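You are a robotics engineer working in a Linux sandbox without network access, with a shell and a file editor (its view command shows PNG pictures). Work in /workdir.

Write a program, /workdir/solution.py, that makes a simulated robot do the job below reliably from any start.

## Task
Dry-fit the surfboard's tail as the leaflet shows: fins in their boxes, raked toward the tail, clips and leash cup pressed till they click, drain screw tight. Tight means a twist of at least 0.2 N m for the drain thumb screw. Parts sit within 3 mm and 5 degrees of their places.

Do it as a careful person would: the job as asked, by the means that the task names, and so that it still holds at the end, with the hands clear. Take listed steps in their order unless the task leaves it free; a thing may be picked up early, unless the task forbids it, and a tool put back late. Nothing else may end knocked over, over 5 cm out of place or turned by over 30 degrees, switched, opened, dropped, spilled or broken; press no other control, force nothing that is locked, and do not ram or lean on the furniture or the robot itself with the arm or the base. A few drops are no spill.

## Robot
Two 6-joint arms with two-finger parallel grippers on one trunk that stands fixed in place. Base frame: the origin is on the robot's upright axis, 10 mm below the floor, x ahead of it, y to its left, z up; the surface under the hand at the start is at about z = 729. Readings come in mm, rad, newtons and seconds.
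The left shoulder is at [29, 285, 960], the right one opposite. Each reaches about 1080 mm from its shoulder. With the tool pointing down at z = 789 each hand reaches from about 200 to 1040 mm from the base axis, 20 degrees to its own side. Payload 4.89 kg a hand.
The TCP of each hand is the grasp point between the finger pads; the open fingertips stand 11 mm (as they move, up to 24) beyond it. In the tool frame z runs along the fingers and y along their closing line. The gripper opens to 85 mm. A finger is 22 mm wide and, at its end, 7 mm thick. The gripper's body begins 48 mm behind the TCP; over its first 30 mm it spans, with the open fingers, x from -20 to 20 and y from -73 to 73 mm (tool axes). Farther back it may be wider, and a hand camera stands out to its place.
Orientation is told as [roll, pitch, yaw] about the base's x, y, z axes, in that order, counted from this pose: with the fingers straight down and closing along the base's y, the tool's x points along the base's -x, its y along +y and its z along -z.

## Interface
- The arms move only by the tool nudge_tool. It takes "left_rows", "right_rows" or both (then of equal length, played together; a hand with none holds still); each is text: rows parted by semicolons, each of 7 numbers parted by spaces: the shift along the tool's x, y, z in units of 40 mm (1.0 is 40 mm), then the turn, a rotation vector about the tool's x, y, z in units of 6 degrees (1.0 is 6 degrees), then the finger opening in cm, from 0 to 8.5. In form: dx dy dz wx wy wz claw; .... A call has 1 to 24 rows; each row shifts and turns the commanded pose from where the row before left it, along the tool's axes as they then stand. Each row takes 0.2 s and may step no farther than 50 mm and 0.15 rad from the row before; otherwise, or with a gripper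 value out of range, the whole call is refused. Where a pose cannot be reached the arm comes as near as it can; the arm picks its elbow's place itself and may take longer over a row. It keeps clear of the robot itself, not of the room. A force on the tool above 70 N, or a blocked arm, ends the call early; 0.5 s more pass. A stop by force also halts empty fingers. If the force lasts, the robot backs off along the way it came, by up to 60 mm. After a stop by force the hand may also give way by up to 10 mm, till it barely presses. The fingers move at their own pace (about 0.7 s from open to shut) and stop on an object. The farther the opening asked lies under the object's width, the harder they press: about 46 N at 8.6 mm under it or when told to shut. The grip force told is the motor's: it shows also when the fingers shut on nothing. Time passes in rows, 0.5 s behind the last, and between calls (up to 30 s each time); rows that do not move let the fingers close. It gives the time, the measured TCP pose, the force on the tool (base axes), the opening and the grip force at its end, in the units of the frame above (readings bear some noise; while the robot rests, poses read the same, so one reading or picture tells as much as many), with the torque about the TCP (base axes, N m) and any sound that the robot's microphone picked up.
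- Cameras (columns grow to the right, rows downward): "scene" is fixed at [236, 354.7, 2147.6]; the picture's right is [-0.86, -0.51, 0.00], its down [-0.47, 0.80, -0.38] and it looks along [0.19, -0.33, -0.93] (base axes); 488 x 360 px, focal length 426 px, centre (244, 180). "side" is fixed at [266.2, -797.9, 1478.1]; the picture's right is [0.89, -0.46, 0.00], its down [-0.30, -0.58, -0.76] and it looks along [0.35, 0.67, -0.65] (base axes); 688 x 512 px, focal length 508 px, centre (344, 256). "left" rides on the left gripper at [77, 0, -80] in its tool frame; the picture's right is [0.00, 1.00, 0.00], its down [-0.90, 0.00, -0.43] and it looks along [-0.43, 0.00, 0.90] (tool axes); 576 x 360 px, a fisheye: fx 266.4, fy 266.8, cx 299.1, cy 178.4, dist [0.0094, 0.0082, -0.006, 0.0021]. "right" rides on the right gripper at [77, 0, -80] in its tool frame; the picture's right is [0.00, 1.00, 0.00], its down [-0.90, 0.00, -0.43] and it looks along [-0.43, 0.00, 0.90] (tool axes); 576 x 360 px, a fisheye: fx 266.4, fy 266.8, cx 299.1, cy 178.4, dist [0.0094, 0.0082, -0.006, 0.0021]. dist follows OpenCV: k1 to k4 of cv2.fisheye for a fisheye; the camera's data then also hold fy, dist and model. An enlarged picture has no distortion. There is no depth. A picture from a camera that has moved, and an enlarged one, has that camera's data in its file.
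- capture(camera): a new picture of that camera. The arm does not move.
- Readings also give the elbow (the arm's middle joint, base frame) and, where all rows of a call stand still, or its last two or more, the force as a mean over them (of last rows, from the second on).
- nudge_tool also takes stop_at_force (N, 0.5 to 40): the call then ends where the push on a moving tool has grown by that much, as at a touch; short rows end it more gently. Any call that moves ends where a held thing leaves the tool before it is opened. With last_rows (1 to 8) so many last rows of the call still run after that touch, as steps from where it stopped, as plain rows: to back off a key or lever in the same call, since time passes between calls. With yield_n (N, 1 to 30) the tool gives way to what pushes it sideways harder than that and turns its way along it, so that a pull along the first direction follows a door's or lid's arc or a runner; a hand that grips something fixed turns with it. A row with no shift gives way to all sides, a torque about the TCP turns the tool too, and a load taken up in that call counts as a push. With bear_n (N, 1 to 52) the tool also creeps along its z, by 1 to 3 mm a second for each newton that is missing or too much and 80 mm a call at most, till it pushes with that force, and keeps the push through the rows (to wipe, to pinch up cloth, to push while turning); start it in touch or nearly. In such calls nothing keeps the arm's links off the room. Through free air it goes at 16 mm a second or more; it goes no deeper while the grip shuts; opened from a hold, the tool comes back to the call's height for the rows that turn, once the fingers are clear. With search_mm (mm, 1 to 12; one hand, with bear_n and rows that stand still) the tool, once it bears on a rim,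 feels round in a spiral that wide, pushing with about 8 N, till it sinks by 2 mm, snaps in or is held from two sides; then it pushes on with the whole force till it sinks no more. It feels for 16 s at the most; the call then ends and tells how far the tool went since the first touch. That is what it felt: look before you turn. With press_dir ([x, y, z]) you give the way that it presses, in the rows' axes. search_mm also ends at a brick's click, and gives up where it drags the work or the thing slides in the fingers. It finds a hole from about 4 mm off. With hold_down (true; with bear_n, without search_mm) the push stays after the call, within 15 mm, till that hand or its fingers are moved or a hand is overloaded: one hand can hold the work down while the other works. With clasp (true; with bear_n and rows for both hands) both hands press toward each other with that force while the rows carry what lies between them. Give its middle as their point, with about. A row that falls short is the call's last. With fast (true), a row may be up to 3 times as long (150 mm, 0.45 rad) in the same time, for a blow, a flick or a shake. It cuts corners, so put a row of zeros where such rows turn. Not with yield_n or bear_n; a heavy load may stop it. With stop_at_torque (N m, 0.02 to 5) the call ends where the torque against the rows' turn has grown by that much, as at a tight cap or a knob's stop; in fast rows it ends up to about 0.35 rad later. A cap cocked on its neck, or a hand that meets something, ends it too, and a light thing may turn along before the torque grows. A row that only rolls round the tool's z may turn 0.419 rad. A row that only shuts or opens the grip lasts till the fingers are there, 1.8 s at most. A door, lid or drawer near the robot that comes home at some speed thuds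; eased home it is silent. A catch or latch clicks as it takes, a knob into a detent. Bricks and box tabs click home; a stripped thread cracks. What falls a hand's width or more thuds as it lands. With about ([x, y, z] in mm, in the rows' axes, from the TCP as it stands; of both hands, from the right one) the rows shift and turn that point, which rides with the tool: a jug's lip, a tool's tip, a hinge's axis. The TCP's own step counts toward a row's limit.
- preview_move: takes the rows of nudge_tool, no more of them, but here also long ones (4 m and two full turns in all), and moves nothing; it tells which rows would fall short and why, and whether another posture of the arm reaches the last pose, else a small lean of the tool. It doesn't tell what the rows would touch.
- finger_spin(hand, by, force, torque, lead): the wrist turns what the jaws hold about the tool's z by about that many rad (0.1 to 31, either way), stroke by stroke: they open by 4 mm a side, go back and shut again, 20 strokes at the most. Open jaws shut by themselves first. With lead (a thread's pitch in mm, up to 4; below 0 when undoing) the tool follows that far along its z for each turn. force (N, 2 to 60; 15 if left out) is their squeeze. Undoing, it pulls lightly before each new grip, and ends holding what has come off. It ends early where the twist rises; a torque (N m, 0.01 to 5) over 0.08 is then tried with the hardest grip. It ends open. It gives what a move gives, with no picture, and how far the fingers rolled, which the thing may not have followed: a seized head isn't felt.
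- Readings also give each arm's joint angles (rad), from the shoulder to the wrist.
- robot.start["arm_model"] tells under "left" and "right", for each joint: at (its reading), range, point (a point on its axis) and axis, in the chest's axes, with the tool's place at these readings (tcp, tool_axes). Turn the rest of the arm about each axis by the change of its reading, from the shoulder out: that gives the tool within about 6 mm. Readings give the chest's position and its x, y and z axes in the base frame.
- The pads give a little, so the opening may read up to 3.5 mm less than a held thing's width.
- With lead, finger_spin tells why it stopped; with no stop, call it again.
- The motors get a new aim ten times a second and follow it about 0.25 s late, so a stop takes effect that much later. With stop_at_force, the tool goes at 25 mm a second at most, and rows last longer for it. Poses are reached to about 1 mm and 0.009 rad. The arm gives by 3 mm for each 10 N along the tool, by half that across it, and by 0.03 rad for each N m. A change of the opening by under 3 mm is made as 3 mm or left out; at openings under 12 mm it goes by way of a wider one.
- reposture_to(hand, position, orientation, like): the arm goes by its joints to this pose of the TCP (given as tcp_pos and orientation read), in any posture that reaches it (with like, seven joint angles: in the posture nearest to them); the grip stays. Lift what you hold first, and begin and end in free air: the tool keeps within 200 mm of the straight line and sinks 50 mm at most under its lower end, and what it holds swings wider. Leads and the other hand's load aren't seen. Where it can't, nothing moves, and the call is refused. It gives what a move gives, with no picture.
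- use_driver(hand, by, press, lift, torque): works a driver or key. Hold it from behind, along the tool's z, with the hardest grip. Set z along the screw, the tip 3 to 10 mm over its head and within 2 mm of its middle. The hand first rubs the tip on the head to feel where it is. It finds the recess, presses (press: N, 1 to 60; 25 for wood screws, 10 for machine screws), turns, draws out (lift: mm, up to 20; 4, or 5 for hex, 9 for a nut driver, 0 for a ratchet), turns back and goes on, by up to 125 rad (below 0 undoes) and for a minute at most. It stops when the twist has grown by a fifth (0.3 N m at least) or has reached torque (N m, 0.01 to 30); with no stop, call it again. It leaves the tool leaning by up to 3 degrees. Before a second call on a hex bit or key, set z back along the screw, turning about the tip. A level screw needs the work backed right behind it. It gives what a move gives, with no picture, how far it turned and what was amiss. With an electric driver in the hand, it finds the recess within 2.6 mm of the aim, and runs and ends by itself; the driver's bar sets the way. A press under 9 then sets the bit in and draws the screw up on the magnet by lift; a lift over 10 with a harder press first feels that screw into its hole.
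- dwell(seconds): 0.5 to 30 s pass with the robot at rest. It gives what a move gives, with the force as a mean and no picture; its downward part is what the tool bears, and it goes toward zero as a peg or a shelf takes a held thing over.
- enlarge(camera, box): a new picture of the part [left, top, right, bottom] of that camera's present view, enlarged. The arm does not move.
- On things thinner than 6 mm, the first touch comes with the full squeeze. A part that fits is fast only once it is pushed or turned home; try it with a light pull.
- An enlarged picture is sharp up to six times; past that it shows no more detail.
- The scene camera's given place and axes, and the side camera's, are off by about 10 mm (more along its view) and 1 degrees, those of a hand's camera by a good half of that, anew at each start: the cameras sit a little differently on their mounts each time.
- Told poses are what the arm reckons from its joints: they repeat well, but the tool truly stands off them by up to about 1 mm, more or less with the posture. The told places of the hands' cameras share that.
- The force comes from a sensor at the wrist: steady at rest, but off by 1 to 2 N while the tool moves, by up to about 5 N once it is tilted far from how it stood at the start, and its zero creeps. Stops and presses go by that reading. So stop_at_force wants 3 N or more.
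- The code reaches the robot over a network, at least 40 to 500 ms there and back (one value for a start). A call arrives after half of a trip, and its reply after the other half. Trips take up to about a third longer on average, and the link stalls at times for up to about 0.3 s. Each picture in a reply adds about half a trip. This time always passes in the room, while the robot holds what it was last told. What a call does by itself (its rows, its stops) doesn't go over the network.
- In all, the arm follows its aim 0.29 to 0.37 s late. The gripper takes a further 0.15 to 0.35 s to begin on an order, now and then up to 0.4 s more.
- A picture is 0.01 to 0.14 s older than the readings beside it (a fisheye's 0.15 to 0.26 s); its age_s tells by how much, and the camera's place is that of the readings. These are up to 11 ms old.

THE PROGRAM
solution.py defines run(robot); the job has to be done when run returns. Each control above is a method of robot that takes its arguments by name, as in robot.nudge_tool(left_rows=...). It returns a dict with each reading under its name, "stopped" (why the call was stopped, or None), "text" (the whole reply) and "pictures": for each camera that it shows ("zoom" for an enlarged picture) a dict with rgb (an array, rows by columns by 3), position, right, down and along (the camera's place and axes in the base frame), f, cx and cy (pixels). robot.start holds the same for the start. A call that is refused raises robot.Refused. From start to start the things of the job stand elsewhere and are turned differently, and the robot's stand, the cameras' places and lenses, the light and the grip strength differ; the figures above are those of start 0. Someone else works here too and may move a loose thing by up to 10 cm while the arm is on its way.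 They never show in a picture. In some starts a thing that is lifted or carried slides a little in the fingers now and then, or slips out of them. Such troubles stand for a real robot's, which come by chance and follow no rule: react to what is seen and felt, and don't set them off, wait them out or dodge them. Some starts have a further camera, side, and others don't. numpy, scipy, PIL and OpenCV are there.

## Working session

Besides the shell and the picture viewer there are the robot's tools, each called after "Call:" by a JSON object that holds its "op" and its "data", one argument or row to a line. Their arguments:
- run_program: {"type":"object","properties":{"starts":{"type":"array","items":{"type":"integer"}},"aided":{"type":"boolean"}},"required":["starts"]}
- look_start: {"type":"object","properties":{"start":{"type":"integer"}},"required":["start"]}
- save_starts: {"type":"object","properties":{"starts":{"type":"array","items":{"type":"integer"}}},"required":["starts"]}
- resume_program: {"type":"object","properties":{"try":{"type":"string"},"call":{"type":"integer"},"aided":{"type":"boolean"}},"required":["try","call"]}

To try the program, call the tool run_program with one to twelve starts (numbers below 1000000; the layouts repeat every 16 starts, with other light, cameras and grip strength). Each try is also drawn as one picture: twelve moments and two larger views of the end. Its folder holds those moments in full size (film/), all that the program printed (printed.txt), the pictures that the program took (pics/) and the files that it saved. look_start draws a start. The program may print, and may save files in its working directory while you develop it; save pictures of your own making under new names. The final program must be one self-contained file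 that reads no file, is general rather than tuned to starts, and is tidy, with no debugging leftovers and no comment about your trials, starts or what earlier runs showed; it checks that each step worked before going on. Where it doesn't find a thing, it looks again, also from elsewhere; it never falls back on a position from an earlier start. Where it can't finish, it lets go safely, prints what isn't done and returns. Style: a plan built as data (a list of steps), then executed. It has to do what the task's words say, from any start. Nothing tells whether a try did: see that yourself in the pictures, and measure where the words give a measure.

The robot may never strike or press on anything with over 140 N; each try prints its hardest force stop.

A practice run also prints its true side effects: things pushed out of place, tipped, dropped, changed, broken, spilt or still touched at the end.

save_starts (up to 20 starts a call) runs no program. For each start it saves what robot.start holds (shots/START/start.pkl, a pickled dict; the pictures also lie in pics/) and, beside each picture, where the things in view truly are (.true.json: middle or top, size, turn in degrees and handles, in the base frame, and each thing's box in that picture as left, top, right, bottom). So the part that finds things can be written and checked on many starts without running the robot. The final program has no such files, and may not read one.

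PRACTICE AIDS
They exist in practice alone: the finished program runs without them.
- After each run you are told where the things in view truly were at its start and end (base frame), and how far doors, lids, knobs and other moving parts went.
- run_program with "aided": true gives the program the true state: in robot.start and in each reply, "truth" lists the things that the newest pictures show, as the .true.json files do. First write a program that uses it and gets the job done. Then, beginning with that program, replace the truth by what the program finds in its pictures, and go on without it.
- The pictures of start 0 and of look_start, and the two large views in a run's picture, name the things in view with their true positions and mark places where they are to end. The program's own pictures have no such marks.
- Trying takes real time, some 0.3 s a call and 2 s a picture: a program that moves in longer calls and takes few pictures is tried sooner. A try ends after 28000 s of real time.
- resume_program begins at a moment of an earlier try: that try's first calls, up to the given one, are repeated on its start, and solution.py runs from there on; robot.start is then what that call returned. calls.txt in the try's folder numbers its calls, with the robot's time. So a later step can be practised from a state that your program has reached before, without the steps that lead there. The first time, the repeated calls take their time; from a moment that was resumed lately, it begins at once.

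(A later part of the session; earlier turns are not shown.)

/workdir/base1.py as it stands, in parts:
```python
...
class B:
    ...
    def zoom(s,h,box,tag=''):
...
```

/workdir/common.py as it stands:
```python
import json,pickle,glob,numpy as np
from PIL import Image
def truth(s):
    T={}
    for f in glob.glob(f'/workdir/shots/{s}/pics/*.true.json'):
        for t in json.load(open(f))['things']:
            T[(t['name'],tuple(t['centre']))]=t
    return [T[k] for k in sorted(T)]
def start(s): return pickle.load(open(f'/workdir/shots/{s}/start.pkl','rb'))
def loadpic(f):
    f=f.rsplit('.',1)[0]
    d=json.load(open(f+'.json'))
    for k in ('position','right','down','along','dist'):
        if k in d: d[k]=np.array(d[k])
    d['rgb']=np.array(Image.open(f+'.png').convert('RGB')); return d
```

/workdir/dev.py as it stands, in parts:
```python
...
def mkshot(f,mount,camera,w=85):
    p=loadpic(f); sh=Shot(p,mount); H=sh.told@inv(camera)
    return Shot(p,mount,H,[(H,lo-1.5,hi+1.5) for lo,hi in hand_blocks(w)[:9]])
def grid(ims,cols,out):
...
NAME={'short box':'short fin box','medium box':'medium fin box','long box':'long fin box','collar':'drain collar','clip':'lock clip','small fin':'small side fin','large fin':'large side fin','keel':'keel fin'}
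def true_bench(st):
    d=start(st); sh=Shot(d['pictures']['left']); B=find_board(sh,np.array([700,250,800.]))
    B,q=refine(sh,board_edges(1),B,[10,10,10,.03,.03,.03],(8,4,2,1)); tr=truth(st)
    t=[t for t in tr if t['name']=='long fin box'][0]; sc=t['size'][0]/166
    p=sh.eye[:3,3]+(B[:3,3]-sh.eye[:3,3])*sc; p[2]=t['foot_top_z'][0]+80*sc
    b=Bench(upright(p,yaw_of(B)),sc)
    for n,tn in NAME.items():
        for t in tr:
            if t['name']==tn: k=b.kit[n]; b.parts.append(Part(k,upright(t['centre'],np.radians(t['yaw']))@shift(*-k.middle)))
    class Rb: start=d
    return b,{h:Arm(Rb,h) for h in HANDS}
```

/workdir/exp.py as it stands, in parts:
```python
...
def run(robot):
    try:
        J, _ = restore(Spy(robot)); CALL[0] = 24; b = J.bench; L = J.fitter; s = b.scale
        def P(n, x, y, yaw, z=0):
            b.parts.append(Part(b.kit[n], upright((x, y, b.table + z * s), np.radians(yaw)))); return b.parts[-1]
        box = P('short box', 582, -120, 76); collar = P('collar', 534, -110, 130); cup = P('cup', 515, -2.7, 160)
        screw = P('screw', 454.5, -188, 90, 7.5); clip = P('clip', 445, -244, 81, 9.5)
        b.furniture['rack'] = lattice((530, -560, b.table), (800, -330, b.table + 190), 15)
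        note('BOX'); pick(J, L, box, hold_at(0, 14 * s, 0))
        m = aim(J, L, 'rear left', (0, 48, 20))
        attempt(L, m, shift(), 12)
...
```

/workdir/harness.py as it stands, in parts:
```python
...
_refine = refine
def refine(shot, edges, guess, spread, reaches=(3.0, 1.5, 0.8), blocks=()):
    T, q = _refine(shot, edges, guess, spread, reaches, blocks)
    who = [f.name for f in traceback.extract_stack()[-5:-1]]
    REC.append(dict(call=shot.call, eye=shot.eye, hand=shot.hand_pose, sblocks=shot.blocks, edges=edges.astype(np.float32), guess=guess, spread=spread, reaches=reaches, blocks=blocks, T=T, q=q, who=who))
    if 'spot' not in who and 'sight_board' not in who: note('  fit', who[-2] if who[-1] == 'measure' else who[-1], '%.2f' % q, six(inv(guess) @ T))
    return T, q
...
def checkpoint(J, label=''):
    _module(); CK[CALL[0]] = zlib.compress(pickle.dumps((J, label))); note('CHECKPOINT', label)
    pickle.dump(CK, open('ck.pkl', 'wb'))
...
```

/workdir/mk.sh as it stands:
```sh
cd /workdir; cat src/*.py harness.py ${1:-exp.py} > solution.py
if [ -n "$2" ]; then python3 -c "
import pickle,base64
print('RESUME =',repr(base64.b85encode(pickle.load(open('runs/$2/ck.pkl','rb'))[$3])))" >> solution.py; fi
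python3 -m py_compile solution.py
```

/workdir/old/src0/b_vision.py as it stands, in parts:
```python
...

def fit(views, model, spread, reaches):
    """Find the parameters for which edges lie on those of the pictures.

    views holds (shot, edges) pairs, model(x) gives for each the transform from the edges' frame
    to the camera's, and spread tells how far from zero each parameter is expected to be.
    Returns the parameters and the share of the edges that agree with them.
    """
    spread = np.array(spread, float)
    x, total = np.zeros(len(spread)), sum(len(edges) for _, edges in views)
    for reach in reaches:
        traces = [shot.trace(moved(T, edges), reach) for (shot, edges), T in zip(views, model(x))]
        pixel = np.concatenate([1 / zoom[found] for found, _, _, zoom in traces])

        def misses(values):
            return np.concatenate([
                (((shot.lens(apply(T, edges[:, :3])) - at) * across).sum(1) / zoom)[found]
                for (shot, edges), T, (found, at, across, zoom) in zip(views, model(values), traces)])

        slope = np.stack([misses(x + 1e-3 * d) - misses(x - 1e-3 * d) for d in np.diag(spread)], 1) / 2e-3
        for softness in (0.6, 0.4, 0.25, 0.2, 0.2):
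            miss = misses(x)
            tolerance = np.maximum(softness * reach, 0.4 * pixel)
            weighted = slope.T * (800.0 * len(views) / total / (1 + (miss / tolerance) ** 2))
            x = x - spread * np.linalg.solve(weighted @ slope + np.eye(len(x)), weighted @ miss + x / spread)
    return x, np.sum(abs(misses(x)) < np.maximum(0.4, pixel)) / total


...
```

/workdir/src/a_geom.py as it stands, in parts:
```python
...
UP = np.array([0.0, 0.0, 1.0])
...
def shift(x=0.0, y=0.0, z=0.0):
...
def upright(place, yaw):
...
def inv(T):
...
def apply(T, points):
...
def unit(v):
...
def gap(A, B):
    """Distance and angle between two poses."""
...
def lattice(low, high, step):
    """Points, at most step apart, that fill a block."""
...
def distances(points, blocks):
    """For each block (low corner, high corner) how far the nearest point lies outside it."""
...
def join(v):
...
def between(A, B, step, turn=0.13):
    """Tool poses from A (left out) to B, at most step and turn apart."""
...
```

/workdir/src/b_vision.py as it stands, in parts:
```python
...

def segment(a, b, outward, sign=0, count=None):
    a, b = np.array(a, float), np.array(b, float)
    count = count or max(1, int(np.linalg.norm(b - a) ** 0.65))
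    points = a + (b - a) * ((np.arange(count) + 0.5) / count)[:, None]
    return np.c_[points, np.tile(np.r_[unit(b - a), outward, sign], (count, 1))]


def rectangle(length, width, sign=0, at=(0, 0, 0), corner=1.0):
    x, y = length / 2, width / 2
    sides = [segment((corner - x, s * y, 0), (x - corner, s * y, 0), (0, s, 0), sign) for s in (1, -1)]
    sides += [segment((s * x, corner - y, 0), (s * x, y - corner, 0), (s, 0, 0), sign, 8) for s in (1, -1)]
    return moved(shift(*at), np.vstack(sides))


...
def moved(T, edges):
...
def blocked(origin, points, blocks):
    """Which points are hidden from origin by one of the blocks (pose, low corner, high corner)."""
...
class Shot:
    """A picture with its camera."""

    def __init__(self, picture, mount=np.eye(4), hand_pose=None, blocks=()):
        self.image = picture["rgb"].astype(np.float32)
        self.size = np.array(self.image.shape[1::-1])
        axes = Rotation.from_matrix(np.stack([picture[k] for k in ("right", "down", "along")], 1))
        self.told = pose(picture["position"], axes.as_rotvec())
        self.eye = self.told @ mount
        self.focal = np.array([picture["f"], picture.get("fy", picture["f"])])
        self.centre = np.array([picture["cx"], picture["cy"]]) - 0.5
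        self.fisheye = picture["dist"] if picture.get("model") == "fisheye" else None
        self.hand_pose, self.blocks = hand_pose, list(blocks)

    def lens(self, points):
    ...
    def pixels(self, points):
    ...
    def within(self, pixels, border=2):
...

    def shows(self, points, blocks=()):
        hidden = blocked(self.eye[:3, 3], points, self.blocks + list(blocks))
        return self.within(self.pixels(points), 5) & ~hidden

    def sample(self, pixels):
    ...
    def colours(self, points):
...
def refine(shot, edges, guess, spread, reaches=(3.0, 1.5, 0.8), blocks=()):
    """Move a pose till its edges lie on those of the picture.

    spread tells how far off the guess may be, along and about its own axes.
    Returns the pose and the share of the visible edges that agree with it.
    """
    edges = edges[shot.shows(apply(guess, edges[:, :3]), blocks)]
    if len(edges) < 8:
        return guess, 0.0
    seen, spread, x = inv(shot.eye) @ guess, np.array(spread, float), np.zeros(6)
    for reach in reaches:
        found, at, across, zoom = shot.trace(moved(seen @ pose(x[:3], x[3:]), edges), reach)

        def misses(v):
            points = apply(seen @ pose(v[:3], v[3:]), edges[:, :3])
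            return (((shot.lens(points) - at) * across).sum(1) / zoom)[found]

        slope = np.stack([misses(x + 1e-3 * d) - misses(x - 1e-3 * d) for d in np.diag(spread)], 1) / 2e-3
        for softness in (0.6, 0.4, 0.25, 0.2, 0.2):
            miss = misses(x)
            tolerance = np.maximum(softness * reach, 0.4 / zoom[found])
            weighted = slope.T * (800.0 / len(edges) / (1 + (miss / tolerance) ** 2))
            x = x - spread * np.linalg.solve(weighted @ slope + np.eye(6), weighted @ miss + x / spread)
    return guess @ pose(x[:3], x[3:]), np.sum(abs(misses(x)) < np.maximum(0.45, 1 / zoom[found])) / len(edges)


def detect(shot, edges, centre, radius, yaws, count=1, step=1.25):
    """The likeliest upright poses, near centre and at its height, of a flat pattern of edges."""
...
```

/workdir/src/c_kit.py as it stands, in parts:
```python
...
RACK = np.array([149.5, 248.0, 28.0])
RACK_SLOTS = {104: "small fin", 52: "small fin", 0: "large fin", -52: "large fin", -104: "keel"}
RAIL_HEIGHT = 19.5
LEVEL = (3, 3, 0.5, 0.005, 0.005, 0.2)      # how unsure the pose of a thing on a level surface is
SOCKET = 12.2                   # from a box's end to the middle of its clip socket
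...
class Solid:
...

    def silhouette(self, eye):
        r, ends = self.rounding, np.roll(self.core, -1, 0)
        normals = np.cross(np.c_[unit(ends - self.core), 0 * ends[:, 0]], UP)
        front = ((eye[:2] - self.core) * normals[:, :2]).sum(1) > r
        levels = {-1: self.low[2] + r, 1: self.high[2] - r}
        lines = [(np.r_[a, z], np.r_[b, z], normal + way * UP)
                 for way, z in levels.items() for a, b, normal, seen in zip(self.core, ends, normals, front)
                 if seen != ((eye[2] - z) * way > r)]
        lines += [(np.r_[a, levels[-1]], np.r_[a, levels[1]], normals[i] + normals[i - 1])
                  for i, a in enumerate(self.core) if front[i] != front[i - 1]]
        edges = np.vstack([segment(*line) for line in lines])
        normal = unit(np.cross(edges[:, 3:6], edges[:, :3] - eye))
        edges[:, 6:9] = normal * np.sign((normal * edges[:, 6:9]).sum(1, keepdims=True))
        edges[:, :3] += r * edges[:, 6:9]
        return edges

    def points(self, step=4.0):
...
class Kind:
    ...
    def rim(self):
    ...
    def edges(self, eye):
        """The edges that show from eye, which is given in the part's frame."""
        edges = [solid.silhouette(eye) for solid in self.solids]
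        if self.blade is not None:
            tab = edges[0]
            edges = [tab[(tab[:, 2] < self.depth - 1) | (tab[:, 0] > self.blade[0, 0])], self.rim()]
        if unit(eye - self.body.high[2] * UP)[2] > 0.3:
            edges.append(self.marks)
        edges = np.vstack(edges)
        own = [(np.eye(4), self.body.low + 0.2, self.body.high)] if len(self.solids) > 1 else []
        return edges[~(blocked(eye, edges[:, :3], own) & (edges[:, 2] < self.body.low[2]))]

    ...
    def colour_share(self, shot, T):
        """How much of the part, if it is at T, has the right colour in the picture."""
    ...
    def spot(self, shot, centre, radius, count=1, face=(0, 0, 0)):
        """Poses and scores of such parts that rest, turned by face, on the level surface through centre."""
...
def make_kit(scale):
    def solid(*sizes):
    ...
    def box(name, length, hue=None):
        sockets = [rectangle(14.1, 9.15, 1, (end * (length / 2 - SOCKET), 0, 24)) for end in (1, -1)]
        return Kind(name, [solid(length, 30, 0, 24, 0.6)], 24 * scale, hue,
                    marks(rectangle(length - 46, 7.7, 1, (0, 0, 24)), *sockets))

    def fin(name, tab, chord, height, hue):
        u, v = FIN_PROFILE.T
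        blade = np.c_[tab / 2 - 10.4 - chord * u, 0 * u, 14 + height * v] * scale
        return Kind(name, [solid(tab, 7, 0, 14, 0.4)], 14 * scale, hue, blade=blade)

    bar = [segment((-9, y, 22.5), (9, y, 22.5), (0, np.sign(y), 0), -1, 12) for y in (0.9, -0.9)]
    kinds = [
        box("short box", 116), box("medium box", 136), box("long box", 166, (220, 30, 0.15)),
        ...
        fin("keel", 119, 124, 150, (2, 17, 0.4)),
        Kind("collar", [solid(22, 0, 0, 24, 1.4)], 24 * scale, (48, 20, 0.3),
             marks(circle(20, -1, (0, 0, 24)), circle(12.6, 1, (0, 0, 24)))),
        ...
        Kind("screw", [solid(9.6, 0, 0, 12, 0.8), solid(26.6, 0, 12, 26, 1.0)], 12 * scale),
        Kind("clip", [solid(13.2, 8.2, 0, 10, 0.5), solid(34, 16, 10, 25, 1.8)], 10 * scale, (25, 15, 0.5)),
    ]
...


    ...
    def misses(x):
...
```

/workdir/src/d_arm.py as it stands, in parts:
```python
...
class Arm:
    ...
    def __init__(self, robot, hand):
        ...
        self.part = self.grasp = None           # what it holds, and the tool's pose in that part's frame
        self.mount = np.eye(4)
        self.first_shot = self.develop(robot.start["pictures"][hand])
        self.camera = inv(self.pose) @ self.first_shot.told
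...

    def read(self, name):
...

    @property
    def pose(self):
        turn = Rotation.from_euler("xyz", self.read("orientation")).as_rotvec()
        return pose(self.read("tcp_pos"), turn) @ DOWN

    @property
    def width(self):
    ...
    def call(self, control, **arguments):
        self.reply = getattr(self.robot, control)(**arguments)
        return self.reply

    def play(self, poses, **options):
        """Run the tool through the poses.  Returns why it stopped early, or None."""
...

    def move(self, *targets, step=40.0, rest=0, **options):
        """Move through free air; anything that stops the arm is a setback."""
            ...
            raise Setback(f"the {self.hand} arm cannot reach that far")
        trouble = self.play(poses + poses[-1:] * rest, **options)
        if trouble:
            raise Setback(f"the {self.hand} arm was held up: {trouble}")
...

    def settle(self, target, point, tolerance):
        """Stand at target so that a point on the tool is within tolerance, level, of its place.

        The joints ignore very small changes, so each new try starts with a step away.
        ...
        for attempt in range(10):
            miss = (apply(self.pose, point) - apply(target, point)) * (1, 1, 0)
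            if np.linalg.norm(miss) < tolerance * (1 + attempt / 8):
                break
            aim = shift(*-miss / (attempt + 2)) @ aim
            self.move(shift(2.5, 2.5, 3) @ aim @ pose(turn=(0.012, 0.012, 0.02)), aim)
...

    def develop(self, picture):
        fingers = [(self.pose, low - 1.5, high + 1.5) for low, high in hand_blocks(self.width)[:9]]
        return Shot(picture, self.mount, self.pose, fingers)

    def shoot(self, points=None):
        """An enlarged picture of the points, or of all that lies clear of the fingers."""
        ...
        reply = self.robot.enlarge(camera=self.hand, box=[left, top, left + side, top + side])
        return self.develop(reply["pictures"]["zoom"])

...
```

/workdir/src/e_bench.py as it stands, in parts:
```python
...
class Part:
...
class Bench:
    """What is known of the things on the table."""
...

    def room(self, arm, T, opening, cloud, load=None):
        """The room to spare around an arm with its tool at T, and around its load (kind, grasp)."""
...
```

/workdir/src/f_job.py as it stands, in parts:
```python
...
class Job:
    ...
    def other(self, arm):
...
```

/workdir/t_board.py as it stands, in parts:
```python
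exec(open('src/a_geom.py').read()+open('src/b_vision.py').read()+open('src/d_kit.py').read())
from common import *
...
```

```bash
cd /workdir && sed -i 's/ CALL\[0\] = 24;//' exp.py && sed -i 's/CK\[CALL\[0\]\] = zlib.compress(pickle.dumps((J, label)))/CK[CALL[0]] = zlib.compress(pickle.dumps((J, label)))/' harness.py && sh mk.sh exp.py 013_start0 23; sed -n 20,26p runs/013_start0/calls.txt; ls runs/013_start0/pics | grep zoom.png | tr '\n' ' '
```

```text
20 44.9 s enlarge
21 50.7 s nudge_tool
22 53.0 s nudge_tool
23 53.1 s enlarge
24 58.9 s nudge_tool
25 60.3 s nudge_tool
26 67.7 s nudge_tool
003_zoom.png 006_zoom.png 010_zoom.png 013_zoom.png 015_zoom.png 018_zoom.png 024_zoom.png 027_zoom.png 031_zoom.png 038_zoom.png 046_zoom.png 047_zoom.png 136_zoom.png 139_zoom.png 145_zoom.png 147_zoom.png 154_zoom.png 155_zoom.png 
```

Call:
{"op": "resume_program", "data": {
  "try": "013_start0",
  "call": 23
}}

```text
start 0: the program ran to its end; ended at 550 s after 283 calls; force stops 0; side effects: none; picture: runs/015_start0/film.png
truly, at the start (base frame, mm): long fin box middle [717.0, -176.0, 742.0], turned -99.0 degrees; keel fin middle [767.0, -476.0, 829.0], turned 71.0 degrees; short fin box middle [582.0, -120.0, 742.0], turned -104.0 degrees; small side fin middle [563.0, -405.0, 799.0], turned 71.0 degrees; short fin box middle [836.0, -208.0, 742.0], turned -103.0 degrees; small side fin middle [614.0, -423.0, 799.0], turned 71.0 degrees; medium fin box middle [777.0, -218.0, 742.0], turned -95.0 degrees; large side fin middle [665.0, -442.0, 809.0], turned 71.0 degrees; medium fin box middle [652.0, -201.0, 742.0], turned -106.0 degrees; large side fin middle [716.0, -460.0, 809.0], turned 71.0 degrees; drain collar middle [534.0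, -110.0, 742.0], turned -125.0 degrees; lock clip middle [412.0, -450.0, 752.0], turned -99.0 degrees; lock clip middle [421.0, -399.0, 752.0], turned -99.0 degrees; lock clip middle [429.0, -347.0, 752.0], turned -99.0 degrees; lock clip middle [437.0, -296.0, 752.0], turned -99.0 degrees; lock clip middle [445.0, -244.0, 752.0], turned -99.0 degrees
truly, at the end (base frame, mm): long fin box middle [717.0, -176.0, 742.0], turned -99.0 degrees; keel fin middle [767.0, -476.0, 829.0], turned 71.0 degrees; short fin box middle [612.0, 123.0, 804.0], turned -101.0 degrees; small side fin middle [563.0, -405.0, 799.0], turned 71.0 degrees; short fin box middle [836.0, -208.0, 742.0], turned -103.0 degrees; small side fin middle [614.0, -423.0, 799.0], turned 71.0 degrees; medium fin box middle [777.0, -218.0, 742.0], turned -95.0 degrees; large side fin middle [665.0, -442.0, 809.0], turned 71.0 degrees; medium fin box middle [652.0, -201.0, 742.0], turned -106.0 degrees; large side fin middle [716.0, -460.0, 809.0], turned 71.0 degrees; drain collar middle [764.0, 300.0, 804.0], turned -172.0 degrees; lock clip middle [412.0, -450.0, 752.0], turned -99.0 degrees; lock clip middle [420.0, -399.0, 752.0], turned -99.0 degrees; lock clip middle [428.0, -347.0, 752.0], turned -99.0 degrees; lock clip middle [436.0, -296.0, 752.0], turned -99.0 degrees; lock clip middle [622.0, 170.0, 819.0], turned -102.0 degrees
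```

```bash
cd /workdir && grep -v "nudge l t=[0-9]*  \[\|stop_at_force': 5" runs/015_start0/log.txt | sed 's/the force on the tool changed.*got/FORCE/' | cut -c1-400 | grep -v "^right_\|^chest\|^left_"; python3 mont.py v/m.png 7 0 0.48 $(ls runs/015_start0/pics/*zoom.png | tail -n +4)
```

```text
0 BOX
1    . nudge r t=59  [ 411.2 -646.5 1113.5] F [0.1 0.1 0. ] w 85.1  
2    . nudge r t=60  [ 400.8 -680.  1120.8] F [0.  0.2 0. ] w 85.1  
5   fit look_at 0.83 [-0.19 0.38 0.38 | -3 1 -10]
7    . nudge l t=72 {'stop_at_force': 6.0} [ 581.6 -119.9  767.6] F [0.4 0.2 0.8] w 39.1  
11   fit look_in_hand 0.86 [0.14 0.04 -0.39 | -1 2 3]
12   fit look_at_seat 1.00 [-0.51 -0.76 0.51 | -1 -0 1]
14 TRY [-0.05 0.02 3.90 | -1 -5 -4] -> [-0.16 -0.10 -11.20 | -1 -5 -4] [ 0.   0.3 -0.5]
19    . nudge l t=89 {'stop_at_force': 4} [612.4 123.1 840.5] F [1.1 0.2 1.5] w 12.2 stopped in row 9 (left hand): FORCE 
19 TOUCH [-0.26 0.30 -3.84 | -2 2 3]
20    . nudge l t=91 {'bear_n': 15} [612.8 123.  840.3] F [-1.9  1.8 14.4] w 12.5  
20 PRESS [-0.28 0.71 -3.64 | -2 2 3]
22 CHECKPOINT 
22 CLIP
24   fit look_at 1.00 [-0.58 0.21 -0.41 | 1 -0 -3]
26    . nudge l t=100 {'stop_at_force': 6.0} [ 442.9 -244.3  778.1] F [0.8 0.1 0.8] w 25.1  
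30   fit look_in_hand 1.00 [-0.84 -1.47 -0.12 | -1 36 -6]
31   fit look_at_seat 1.00 [-2.15 -0.32 0.27 | 0 0 -0]
36 TRY [-0.05 -0.19 2.80 | -0 2 -2] -> [0.57 -0.27 -4.10 | -0 2 -2] [0.7 0.  0.6]
48 TRY [0.50 -0.23 2.49 | 2 -1 -2] -> [0.81 -0.27 -4.21 | 2 -1 -2] [1.3 0.1 0.3]
54 TRY [-0.54 0.18 2.50 | -1 2 -2] -> [0.37 -0.32 -4.41 | -2 -1 -2] [0.  2.4 0.2]
67 TRY [0.07 0.86 2.70 | -2 1 -1] -> [0.31 0.61 -3.80 | -2 1 -1] [ 0.8 -0.2  0.6]
71 TRY [0.03 -0.55 3.29 | 2 -3 2] -> [0.07 -0.75 1.89 | 2 -3 2] [ 0.9 -0.9  0.5]
79 TRY [1.31 0.18 3.59 | -2 -1 1] -> [1.10 0.14 -4.01 | -2 -1 -1] [0.4 0.  0.5]
88 TRY [-1.32 -0.02 3.80 | -2 2 3] -> [0.09 -0.38 1.60 | -2 -1 3] [ 1.3  2.9 -0.6]
101 TRY [0.65 1.06 2.50 | 2 4 2] -> [0.55 0.45 -4.20 | -0 4 5] [ 2.4 -1.1  0. ]
105 TRY [0.09 -1.08 2.89 | -2 -5 -0] -> [0.07 -0.98 2.09 | -2 -5 -0] [ 1.  -0.5  0.1]
111 TRY [2.08 1.59 3.20 | -0 6 1] -> [1.83 0.83 2.70 | -0 6 1] [ 1.2 -0.6  1.3]
113    . nudge l t=210 {'bear_n': 10, 'search_mm': 4} [621.2 169.9 845.2] F [ 1.1 -1.   1.3] w 16.3 stopped in row 3 (left hand): it sank and bears again, or is held from two sides; the commanded pose is now the measured one {'the left tool went since the first touch': [0.4, -2.0, -9.9], 'heard': 'snap'}
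113 SEARCH [0.99 -0.15 -7.41 | -3 -20 1]
114   fit look_in_hand 1.00 [0.43 -0.17 -0.44 | 0 17 5]
119    . nudge l t=217 {'stop_at_force': 4} [620.5 169.4 855.1] F [ 0.4 -0.3  1.6] w 0.0 stopped in row 9 (left hand): FORCE 
119 TOUCH [0.37 -0.46 -2.89 | -4 -10 -1]
120    . nudge l t=220 {'bear_n': 50} [620.4 169.3 854.7] F [-11.2   3.6  48.5] w 0.0  
120 PRESS [0.25 -0.54 -2.49 | -9 -6 -1]
122 CHECKPOINT 
122 COLLAR
124   fit look_at 0.95 [-0.39 0.43 0.39 | 2 1 -5]
126    . nudge l t=228 {'stop_at_force': 6.0} [ 533.3 -108.8  766.7] F [ 0.7 -0.2  0.5] w 30.8  
130   fit look_in_hand 0.97 [0.41 0.13 -0.54 | -3 3 -0]
131   fit look_at_seat 1.00 [-1.25 0.97 0.41 | 0 0 -0]
135 TRY [0.09 -0.02 2.56 | 1 4 -6] -> [0.10 -0.05 -6.04 | 3 4 -6] [ 1.  -0.2  0. ]
143 TRY [0.36 -0.02 3.26 | 2 5 -4] -> [0.29 0.07 -6.34 | 2 6 -4] [ 0.8 -0.6  0.1]
153 TRY [-0.44 0.23 2.67 | 2 6 -6] -> [-0.47 0.33 -6.33 | 2 6 -6] [ 0.3 -0.1  0.4]
161 TRY [0.01 0.53 2.26 | 2 6 -4] -> [-0.02 0.62 -6.64 | 2 6 -4] [ 1.1 -0.6 -0.2]
165 TRY [0.03 -0.55 2.67 | 3 6 -2] -> [-0.27 0.01 -6.63 | 3 8 -2] [ 1.2 -0.5  0. ]
178 TRY [1.41 -0.02 2.96 | 0 1 -1] -> [0.27 0.25 -1.24 | 2 3 -1] [ 0.9 -0.1 -0.6]
182 TRY [-1.05 0.01 3.26 | -6 -8 3] -> [-0.34 -0.06 -6.04 | -6 -8 3] [1.1 0.4 0. ]
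188 TRY [0.00 1.30 3.56 | -7 -8 1] -> [0.09 0.81 -5.44 | -7 -8 1] [ 2.3 -0.8  0. ]
195 TRY [-0.07 -1.18 3.26 | -2 -8 3] -> [-0.16 -0.79 -1.14 | -2 -8 3] [ 0.6 -0.2  1.2]
199 TRY [2.06 1.37 3.16 | 1 1 1] -> [1.96 1.31 -0.34 | 0 1 1] [1.2 0.3 0.8]
201    . nudge l t=325 {'bear_n': 12, 'search_mm': 4} [763.7 301.4 836.2] F [1.  0.3 2.1] w 22.0 stopped in row 3 (left hand): it sank and bears again, or is held from two sides; the commanded pose is now the measured one {'the left tool went since the first touch': [0.8, -2.1, -13.8]}
201 SEARCH [0.17 0.32 -14.14 | 0 -1 1]
202   fit look_in_hand 0.94 [-0.15 0.14 -0.23 | -2 3 -0]
207    . nudge l t=332 {'stop_at_force': 4} [763.9 301.3 840.4] F [ 0.6 -0.1  1.2] w 12.5 stopped in row 8 (left hand): FORCE 
207 TOUCH [0.65 0.15 -3.55 | 2 -1 -0]
208    . nudge l t=334 {'bear_n': 15} [764.1 301.3 840.3] F [-3.   0.4 14.7] w 12.5  
208 PRESS [0.69 0.35 -3.45 | -2 -1 -0]
210 CHECKPOINT 
210 SCREW
212   fit look_at 0.95 [-1.63 1.14 0.70 | 1 1 58]
214    . nudge l t=344 {'stop_at_force': 6.0} [ 453.8 -186.8  776.6] F [0.7 0.  0.2] w 35.3  
218   fit look_in_hand 1.00 [-0.20 1.02 -0.41 | 0 -22 -0]
219   fit look_at_seat 1.00 [-3.28 0.42 0.36 | 0 0 0]
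225 TRY [0.12 -0.15 2.36 | -2 -3 -1] -> [1.37 0.32 -3.35 | -2 -1 -2] [-1.2  1.9  0.6]
238 TRY [1.06 0.60 3.05 | 3 4 4] -> [1.29 0.60 -3.25 | -0 -0 4] [ 0.9  2.  -4.8]
251 TRY [-0.84 0.30 2.46 | 1 -1 -1] -> [-0.45 -0.13 1.96 | 1 -1 -1] [0.8 0.9 0.6]
255 TRY [0.10 0.74 2.95 | -1 1 -1] -> [1.19 0.15 -3.15 | -1 2 0] [2.9 1.5 0.1]
268 TRY [-0.86 -0.93 2.96 | 3 1 -1] -> [-0.74 -1.01 2.76 | 3 1 0] [0.5 0.5 1.2]
272 TRY [1.46 0.09 3.45 | 1 4 2] -> [1.49 -0.14 1.85 | -0 4 2] [ 0.2 -0.4  0.9]
275 TRY [0.12 0.09 2.75 | -0 4 2] -> [0.86 0.48 -3.05 | 1 4 2] [-1.5  3.   1. ]
278    . finge l t=495 {'hand': 'left', 'by': 20, 'force': 25, 'torque': 0.3, 'lead': 1.5} [762.7 300.  846.6] F [ 0.8 -0.3  0.4] w 41.0  {'fingers rolled': 16.581, 'strokes': 6}
278 3, 0.4]
fingers rolled: 16.581
strokes: 6
278 SPIN [1.39 1.74 -5.55 | 16 0 -880]
280    . finge l t=548 {'hand': 'left', 'by': 20, 'force': 25, 'torque': 0.3, 'lead': 1.5} [763.3 300.1 846.6] F [0.3 0.  0.2] w 40.7 the twist at the wrist rose to the torque asked for {'fingers rolled': 7.959, 'strokes': 5}
280 ue: [0.0, 0.04, -0.02]
fingers rolled: 7.959
strokes: 5
stopped: the twist at the wrist rose to the torque asked for
280 SPIN [1.70 -0.43 -5.53 | -30 14 1156]
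```

View /workdir/v/m.png

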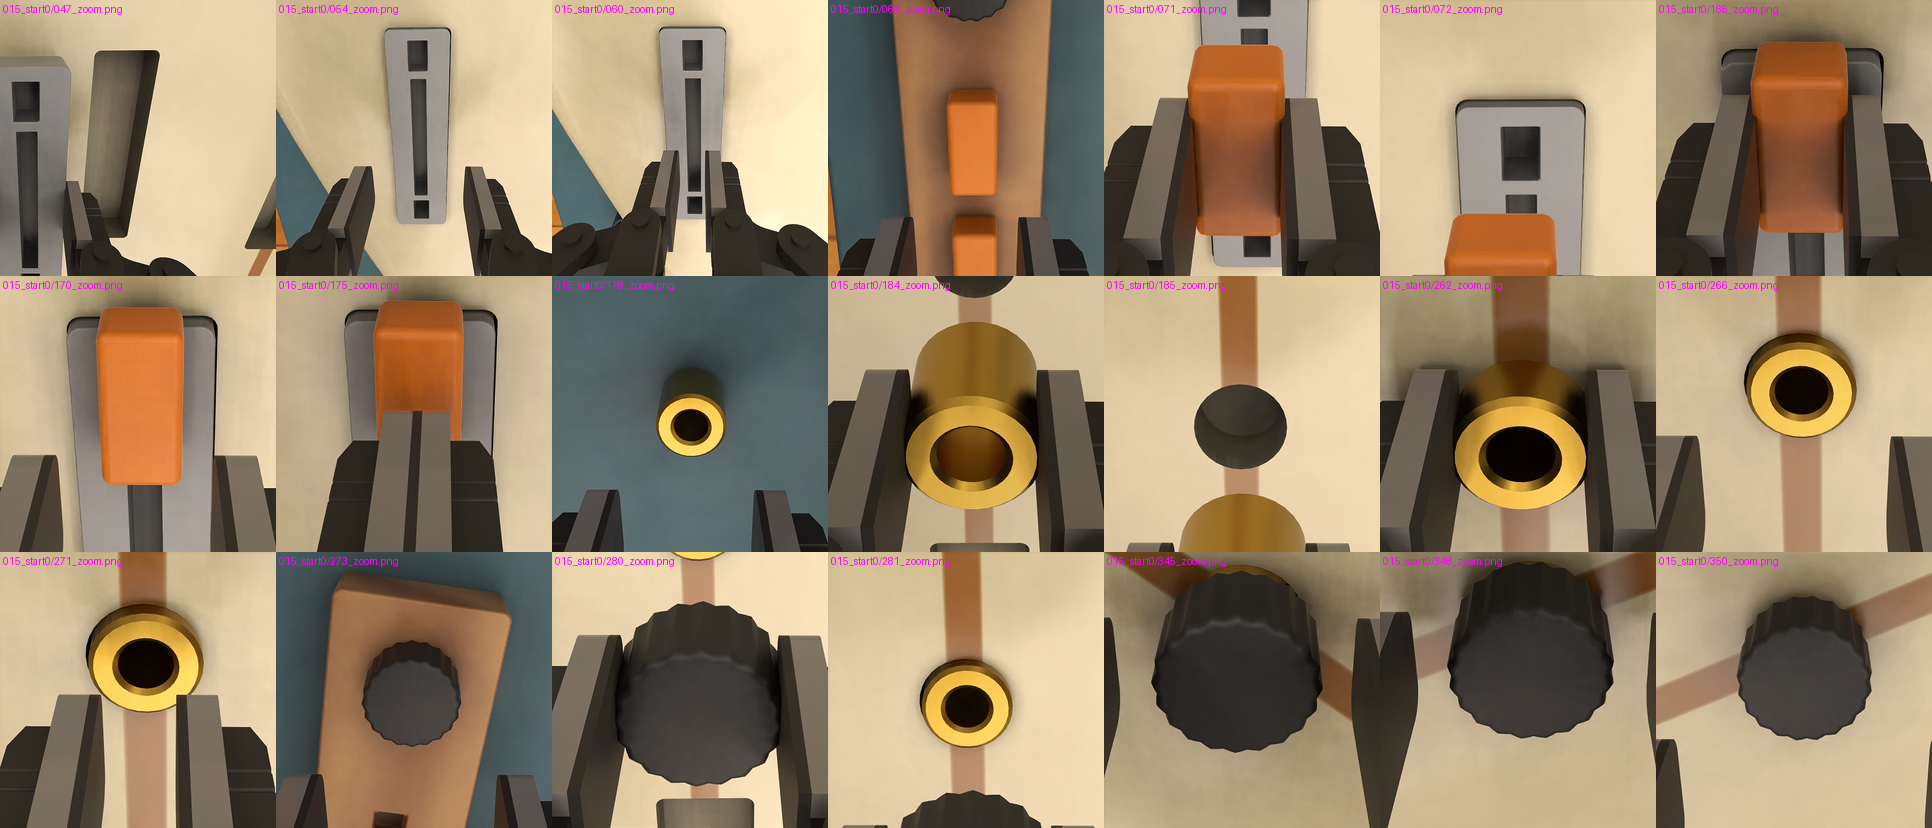

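```bash
cd /workdir && python3 - <<'E'
s=open('src/b_vision.py').read()
s=s.replace('''        self.hand_pose, self.blocks = hand_pose, list(blocks)
''','''        self.blocks, self.screen = list(blocks), np.reshape(screen, (-1, 3))
''').replace("mount=np.eye(4), hand_pose=None, blocks=()):","mount, blocks=(), screen=()):")
s=s.replace('''    """A picture with its camera."""''','''    """A picture with its camera, and with the blocks and points (screen) that may be in the way."""''')
s=s.replace('''    def shows(self, points, blocks=()):
        hidden = blocked(self.eye[:3, 3], points, self.blocks + list(blocks))
        return self.within(self.pixels(points), 5) & ~hidden
''','''    def shows(self, points):
        eye = self.eye[:3, 3]
        screen = self.screen[self.screen[:, 2] > points[:, 2].min(initial=np.inf) + 6]
        screen = screen[self.within(self.pixels(screen), -40)]
        beside = ((screen - eye) ** 2).sum(1) - (unit(points - eye) @ (screen - eye).T) ** 2
        hidden = ((beside < 6.5 ** 2) & (screen[:, 2] > points[:, 2:] + 6)).any(1)
        return self.within(self.pixels(points), 5) & ~hidden & ~blocked(eye, points, self.blocks)
''')
s=s.replace("reaches=(3.0, 1.5, 0.8), blocks=()):","reaches=(3.0, 1.5, 0.8)):").replace("apply(guess, edges[:, :3]), blocks)]","apply(guess, edges[:, :3]))]")
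s=s.replace("    Returns the pose and the share of the visible edges that agree with it.","    Returns the pose and the share of the visible edges that agree with it, in their worse half.")
s=s.replace('''    return guess @ pose(x[:3], x[3:]), np.sum(abs(misses(x)) < np.maximum(0.45, 1 / zoom[found])) / len(edges)
''','''    agree = found.copy()
    agree[found] = abs(misses(x)) < np.maximum(0.5, 1.3 / zoom[found])
    lengthwise = np.argsort(edges[:, np.ptp(edges[:, :3], axis=0).argmax()])
    return guess @ pose(x[:3], x[3:]), min(half.mean() for half in np.array_split(agree[lengthwise], 2))
''')
open('src/b_vision.py','w').write(s)

s=open('src/c_kit.py').read()
s=s.replace("reaches=(3.0, 1.5, 0.8), blocks=()):","reaches=(3.0, 1.5, 0.8)):").replace("spread, reaches, blocks)","spread, reaches)")
s=s.replace('''            tab = edges[0]
            edges = [tab[(tab[:, 2] < self.depth - 1) | (tab[:, 0] > self.blade[0, 0])], self.rim()]
''','''            if abs(unit(eye - self.middle)[1]) < 0.3:
                return moved(self.toe_place, self.toe.silhouette(apply(inv(self.toe_place), eye), dense=True))
            tab = edges[0]
            edges = [tab[(tab[:, 2] < self.depth - 1) | (tab[:, 0] > self.blade[0, 0])], self.rim()]
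''') if 0 else s
s=s.replace('''            tab = edges[0]
            edges = [tab[(tab[:, 2] < self.depth - 1) | (tab[:, 0] > self.blade[0, 0])], self.rim()]
''','''            tab = self.body.silhouette(eye, 1.2)
            toe = tab[tab[:, 0] > self.blade[0, 0] - 4]
            if abs(unit(eye - self.middle)[1]) < 0.3:
                return toe
            return np.vstack([toe[::3], tab[tab[:, 2] < self.depth - 1][::4], self.rim()])
''')
s=s.replace("def silhouette(self, eye):","def silhouette(self, eye, step=None):").replace("segment(*line) for line in lines","segment(*line, 0, step) for line in lines")
s=s.replace("(0, np.sign(y), 0), -1, 12)","(0, np.sign(y), 0), -1, 1.5)")
s=s.replace("0.6)], 24 * scale, hue","0.6)], 20 * scale, hue").replace("1.4)], 24 * scale","1.4)], 20 * scale")
s=s.replace("[solid(13.2, 8.2, 0, 10, 0.5), solid(34, 16, 10, 25, 1.8)], 10 * scale","[solid(13.2, 8.2, 0, 10, 0.5), solid(34, 16, 10, 24.3, 1.8)], 10 * scale")
open('src/c_kit.py','w').write(s)
s=open('src/b_vision.py').read()
s=s.replace('''def segment(a, b, outward, sign=0, count=None):
    a, b = np.array(a, float), np.array(b, float)
    count = count or max(1, int(np.linalg.norm(b - a) ** 0.65))''','''def segment(a, b, outward, sign=0, step=None):
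    a, b = np.array(a, float), np.array(b, float)
    length = np.linalg.norm(b - a)
    count = max(1, int(length / step if step else length ** 0.65))''').replace("(s, 0, 0), sign, 8)","(s, 0, 0), sign, width / 9)")
open('src/b_vision.py','w').write(s)

s=open('src/d_arm.py').read()
s=s.replace('''    def develop(self, picture):''','''    def develop(self, picture, screen=()):''').replace("Shot(picture, self.mount, self.pose, fingers)","Shot(picture, self.mount, fingers, screen)")
s=s.replace("def shoot(self, points=None):","def shoot(self, points=None, screen=()):").replace('self.develop(reply["pictures"]["zoom"])','self.develop(reply["pictures"]["zoom"], screen)')
s=s.replace('''        trouble = self.play(poses + poses[-1:] * rest, **options)
        if trouble:''','''        trouble = self.play(poses + poses[-1:] * rest)
        if not trouble and gap(self.aim, poses[-1])[0] > 0.1:
            trouble = self.play(between(self.aim, poses[-1], 10) + poses[-1:])
        if trouble:''').replace("rest=0, **options):","rest=0):")
s=s.replace('''        self.reply = getattr(self.robot, control)(**arguments)
''','''        self.reply = getattr(self.robot, control)(**arguments)
        self.clicked |= any(sound in str(self.reply.get("heard")) for sound in ("snap", "click"))
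''').replace("        self.mount = np.eye(4)\n","        self.clicked = False\n        self.mount = np.eye(4)\n")
s=s.replace('''    def settle(self, target, point, tolerance):
        """Stand at target so that a point on the tool is within tolerance, level, of its place.
''','''    def settle(self, target, points, tolerance):
        """Stand at target so that points on the tool are within tolerance of their places, seen from above.
''').replace('''            miss = (apply(self.pose, point) - apply(target, point)) * (1, 1, 0)
            if np.linalg.norm(miss) < tolerance * (1 + attempt / 8):
                break
            aim = shift(*-miss / (attempt + 2)) @ aim''','''            miss = (apply(self.pose, points) - apply(target, points)) * (1, 1, 0)
            if np.linalg.norm(miss, axis=1).max() < tolerance * (1 + attempt / 8):
                break
            aim = shift(*-miss.mean(0) / (attempt + 2)) @ aim''')
s=s.replace('''    @property
    def force(self):
        return np.array(self.read("contact_force"))
''','''    @property
    def held(self):
        """The pose of the part in the hand."""
        return self.pose @ inv(self.grasp)
''')
open('src/d_arm.py','w').write(s)

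s=open('src/e_bench.py').read()
s=s.replace('''    def room(self''','''    def loose(self, name=None):
        return [part for part in self.parts if not part.place and name in (None, part.kind.name)]

    def missing(self):
        """The kinds of which some part has not been seen well."""
        return [name for name, count in STOCK.items()
                if sum(part.kind.name == name and part.score > 0 for part in self.parts) < count]

    def enter(self, part):
        """Note a part that has been seen, in place of worse sightings that cannot be true as well."""
        inner = np.array([(part.kind.low + 2, part.kind.high - 2)])
        rivals = [other for other in self.parts
                  if distances(apply(inv(part.pose) @ other.pose, other.kind.points), inner)[0] < 0]
        if any(other.place or other.score >= part.score for other in rivals):
            return
        self.parts = [other for other in self.parts if other not in rivals] + [part]
        if sum(other.kind is part.kind for other in self.parts) > STOCK[part.kind.name]:
            self.parts.remove(min(self.loose(part.kind.name), key=lambda other: other.score))

    def take_stock(self, shot, centre):
        """Note the parts that stand as they came around centre: on the table, in the rail, in the rack."""
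        for name, kind in self.kit.items():
            if kind.blade is None and (self.loose(name) or name in self.missing()):
                foot = centre + RAIL_FEET.get(name, 0) * self.scale * UP
                for T, share in kind.spot(shot, foot, 230, STOCK[name] + 2):
                    if share > 0.62:
                        self.enter(Part(kind, T, share))
        outline = rectangle(*RACK[:2] * self.scale, corner=4)
        for guess in detect(shot, outline, centre + RACK[2] * self.scale * UP, 200, np.arange(0, np.pi, 0.04), 2, 2.5):
            rack, share = refine(shot, outline, guess, LEVEL, (6, 3, 1.5))
            if share > 0.3 and shot.shows(apply(rack, outline[:, :3])).mean() > 0.7:
                self.read_rack(shot, rack)

    def read_rack(self, shot, rack):
        """Note the fins that stand in a rack, whichever way round it and they may be."""
        def fin(name, slot):
            kind = self.kit[name]
            ways = [slot @ upright((0, 0, -kind.depth), turn) for turn in (0, np.pi)]
            return max((Part(kind, T, kind.colour_share(shot, T)) for T in ways), key=lambda part: part.score)

        readings = [[fin(name, rack @ shift(y=way * y * self.scale)) for y, name in RACK_SLOTS.items()]
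                    for way in (1, -1)]
        for part in max(readings, key=lambda parts: sum(part.score for part in parts)):
            if part.score > 0.45:
                self.enter(part)
                self.furniture["rack"] = apply(rack, lattice(-RACK * (0.5, 0.5, 0), RACK * (0.5, 0.5, 0), 8) * self.scale)

    def room(self''')
open('src/e_bench.py','w').write(s)
s=open('src/c_kit.py').read()
s=s.replace("RAIL_HEIGHT = 19.5\n",'''RAIL_FEET = {"screw": 7.5, "clip": 9.5}     # how high above the table these stand in their rail
STOCK = {"short box": 2, "medium box": 2, "long box": 1, "collar": 1, "cup": 1, "screw": 1,
         "small fin": 2, "large fin": 2, "keel": 1, "clip": 5}
''')
open('src/c_kit.py','w').write(s)
s=open('dev.py').read()
s=s.replace("Shot(p,mount,H,[","Shot(p,mount,[").replace("Shot(d['pictures']['left'])","Shot(d['pictures']['left'],np.eye(4))")
open('dev.py','w').write(s)
s=open('harness.py').read()
s=s.replace(", blocks=()):","):").replace("reaches, blocks)","reaches)").replace("hand=shot.hand_pose, sblocks=shot.blocks, edges=edges.astype(np.float32)","vis=shot.shows(apply(guess, edges[:, :3])), edges=edges.astype(np.float32)").replace(" blocks=blocks,","")
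open('harness.py','w').write(s)
E
cat > t_stock.py <<'E'
exec(open('/workdir/dev.py').read())
import time
A=pickle.load(open('sv.pkl','rb'))
for st,D in A.items():
    b=Bench(D['board'],D['scale']); t0=time.time()
    for a in D['sv']:
        sh=mkshot(*a); sh.screen=b.furniture['board']; ray=(sh.told@inv(a[2]))[:3,:3]@[-.3,0,.954]; c=sh.eye[:3,3]+ray*(b.table-sh.eye[2,3])/ray[2]
        b.take_stock(sh,c)
    o=[]
    for p in sorted(b.parts,key=lambda p:p.kind.name):
        n=p.kind.name
        e=min(np.linalg.norm(apply(p.pose,p.kind.middle)-t['centre']) for t in truth(st) if t['name']==NAME[n]) if n in NAME else 0
        o.append(f'{n[:7]} {p.score:.2f}/{e:.0f}')
    print(st,round(time.time()-t0),b.missing(),', '.join(o))
E
python3 t_stock.py
```

```text
0 29 ['large fin', 'clip'] clip 0.83/2, clip 0.94/2, clip 0.78/2, collar 0.86/1, cup 0.96/0, keel 0.54/2, long bo 1.00/1, medium  0.95/2, medium  1.00/1, screw 0.95/0, short b 0.94/2, short b 0.92/2, small f 0.89/2, small f 0.93/2
2 26 ['small fin', 'large fin', 'keel'] clip 0.94/2, clip 1.00/1, clip 1.00/2, clip 0.82/1, clip 0.95/2, collar 0.98/1, cup 0.93/0, long bo 1.00/1, medium  1.00/2, medium  0.97/1, screw 1.00/0, short b 0.96/1, short b 0.95/2
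3 29 ['small fin', 'large fin'] clip 0.89/3, clip 0.94/2, clip 1.00/2, clip 0.88/3, clip 0.89/2, collar 0.81/3, cup 0.98/0, keel 1.00/2, large f 0.56/3, long bo 1.00/1, medium  0.99/1, medium  0.94/1, screw 1.00/0, short b 0.90/3, short b 0.95/1
6 27 ['large fin'] clip 0.78/2, clip 0.78/1, clip 1.00/1, clip 0.89/1, clip 0.83/1, collar 0.95/1, cup 0.98/0, keel 1.00/925, large f 0.70/2, long bo 0.98/1, medium  0.94/2, medium  1.00/1, screw 0.95/0, short b 0.93/2, short b 0.93/2, small f 0.96/3, small f 0.98/3
13 29 [] clip 0.89/2, clip 0.89/1, clip 0.67/1, clip 0.94/1, clip 0.94/2, collar 0.86/1, cup 0.96/0, keel 0.99/1, large f 0.75/11, large f 0.51/11, long bo 0.97/1, medium  0.94/1, medium  0.98/1, screw 1.00/0, short b 0.95/1, short b 0.83/1, small f 0.95/1, small f 0.99/11
15 25 ['large fin'] clip 0.69/1, clip 0.88/1, clip 0.75/1, clip 0.94/1, clip 0.94/1, collar 0.94/0, cup 0.98/0, keel 0.88/2, long bo 0.98/0, medium  0.97/1, medium  0.88/1, screw 1.00/0, short b 0.86/1, short b 0.93/1, small f 0.94/2, small f 0.97/1
```

```bash
cd /workdir && python3 - <<'E'
exec(open('/workdir/dev.py').read())
A=pickle.load(open('sv.pkl','rb'));ims=[]
for st,k in ((0,4),(0,3),(2,3),(3,3),(6,3),(15,3)):
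    D=A[st]; b,_=true_bench(st); sh=mkshot(*D['sv'][k]); im=sh.image.astype(np.uint8).copy(); o=[]
    for p in b.parts:
        if p.kind.blade is not None or p.kind.name=='clip':
            P=apply(p.pose,p.kind.points*.8+.2*p.kind.points.mean(0)); P=P[sh.shows(P)]
            if len(P)>20:
                hsv=cv2.cvtColor(sh.colours(P)[None]/255,cv2.COLOR_RGB2HSV)[0]; o.append('%s %d %.2f (%.2f)'%(p.kind.name[:2],*np.median(hsv,0)[:2],p.kind.colour_share(sh,p.pose)))
    print(st,k,'; '.join(o)); ims.append(im)
grid(ims,3,'v/m.png')
E
```

```text
0 4 cl 25 0.76 (1.00); cl 25 0.78 (1.00); cl 25 0.79 (1.00); cl 25 0.78 (1.00); cl 25 0.76 (1.00); sm 40 0.75 (0.93); sm 39 0.84 (0.92); la 160 0.38 (0.34)
0 3 sm 41 0.85 (0.93); sm 42 0.81 (0.99); la 159 0.26 (0.34); la 176 0.37 (0.43); ke 21 0.68 (0.32)
2 3 cl 26 0.81 (1.00); cl 26 0.80 (1.00); cl 26 0.78 (1.00); cl 25 0.77 (1.00); cl 25 0.76 (1.00); sm 43 0.74 (1.00); sm 41 0.86 (1.00); la 160 0.44 (0.66); la 177 0.59 (0.89); ke 183 0.83 (0.41)
3 3 sm 36 0.85 (0.02); sm 36 0.79 (0.09); la 107 0.19 (0.03); la 93 0.17 (0.07); ke 10 0.75 (1.00)
6 3 sm 43 0.89 (0.99); sm 45 0.84 (0.99); la 150 0.32 (0.40); la 173 0.50 (0.70); ke 20 0.73 (0.33)
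15 3 cl 26 0.76 (0.00); cl 24 0.95 (1.00); cl 24 0.88 (1.00); sm 39 0.86 (0.93); sm 41 0.79 (0.95); la 141 0.26 (0.27); la 150 0.29 (0.27); ke 16 0.74 (0.86)
```

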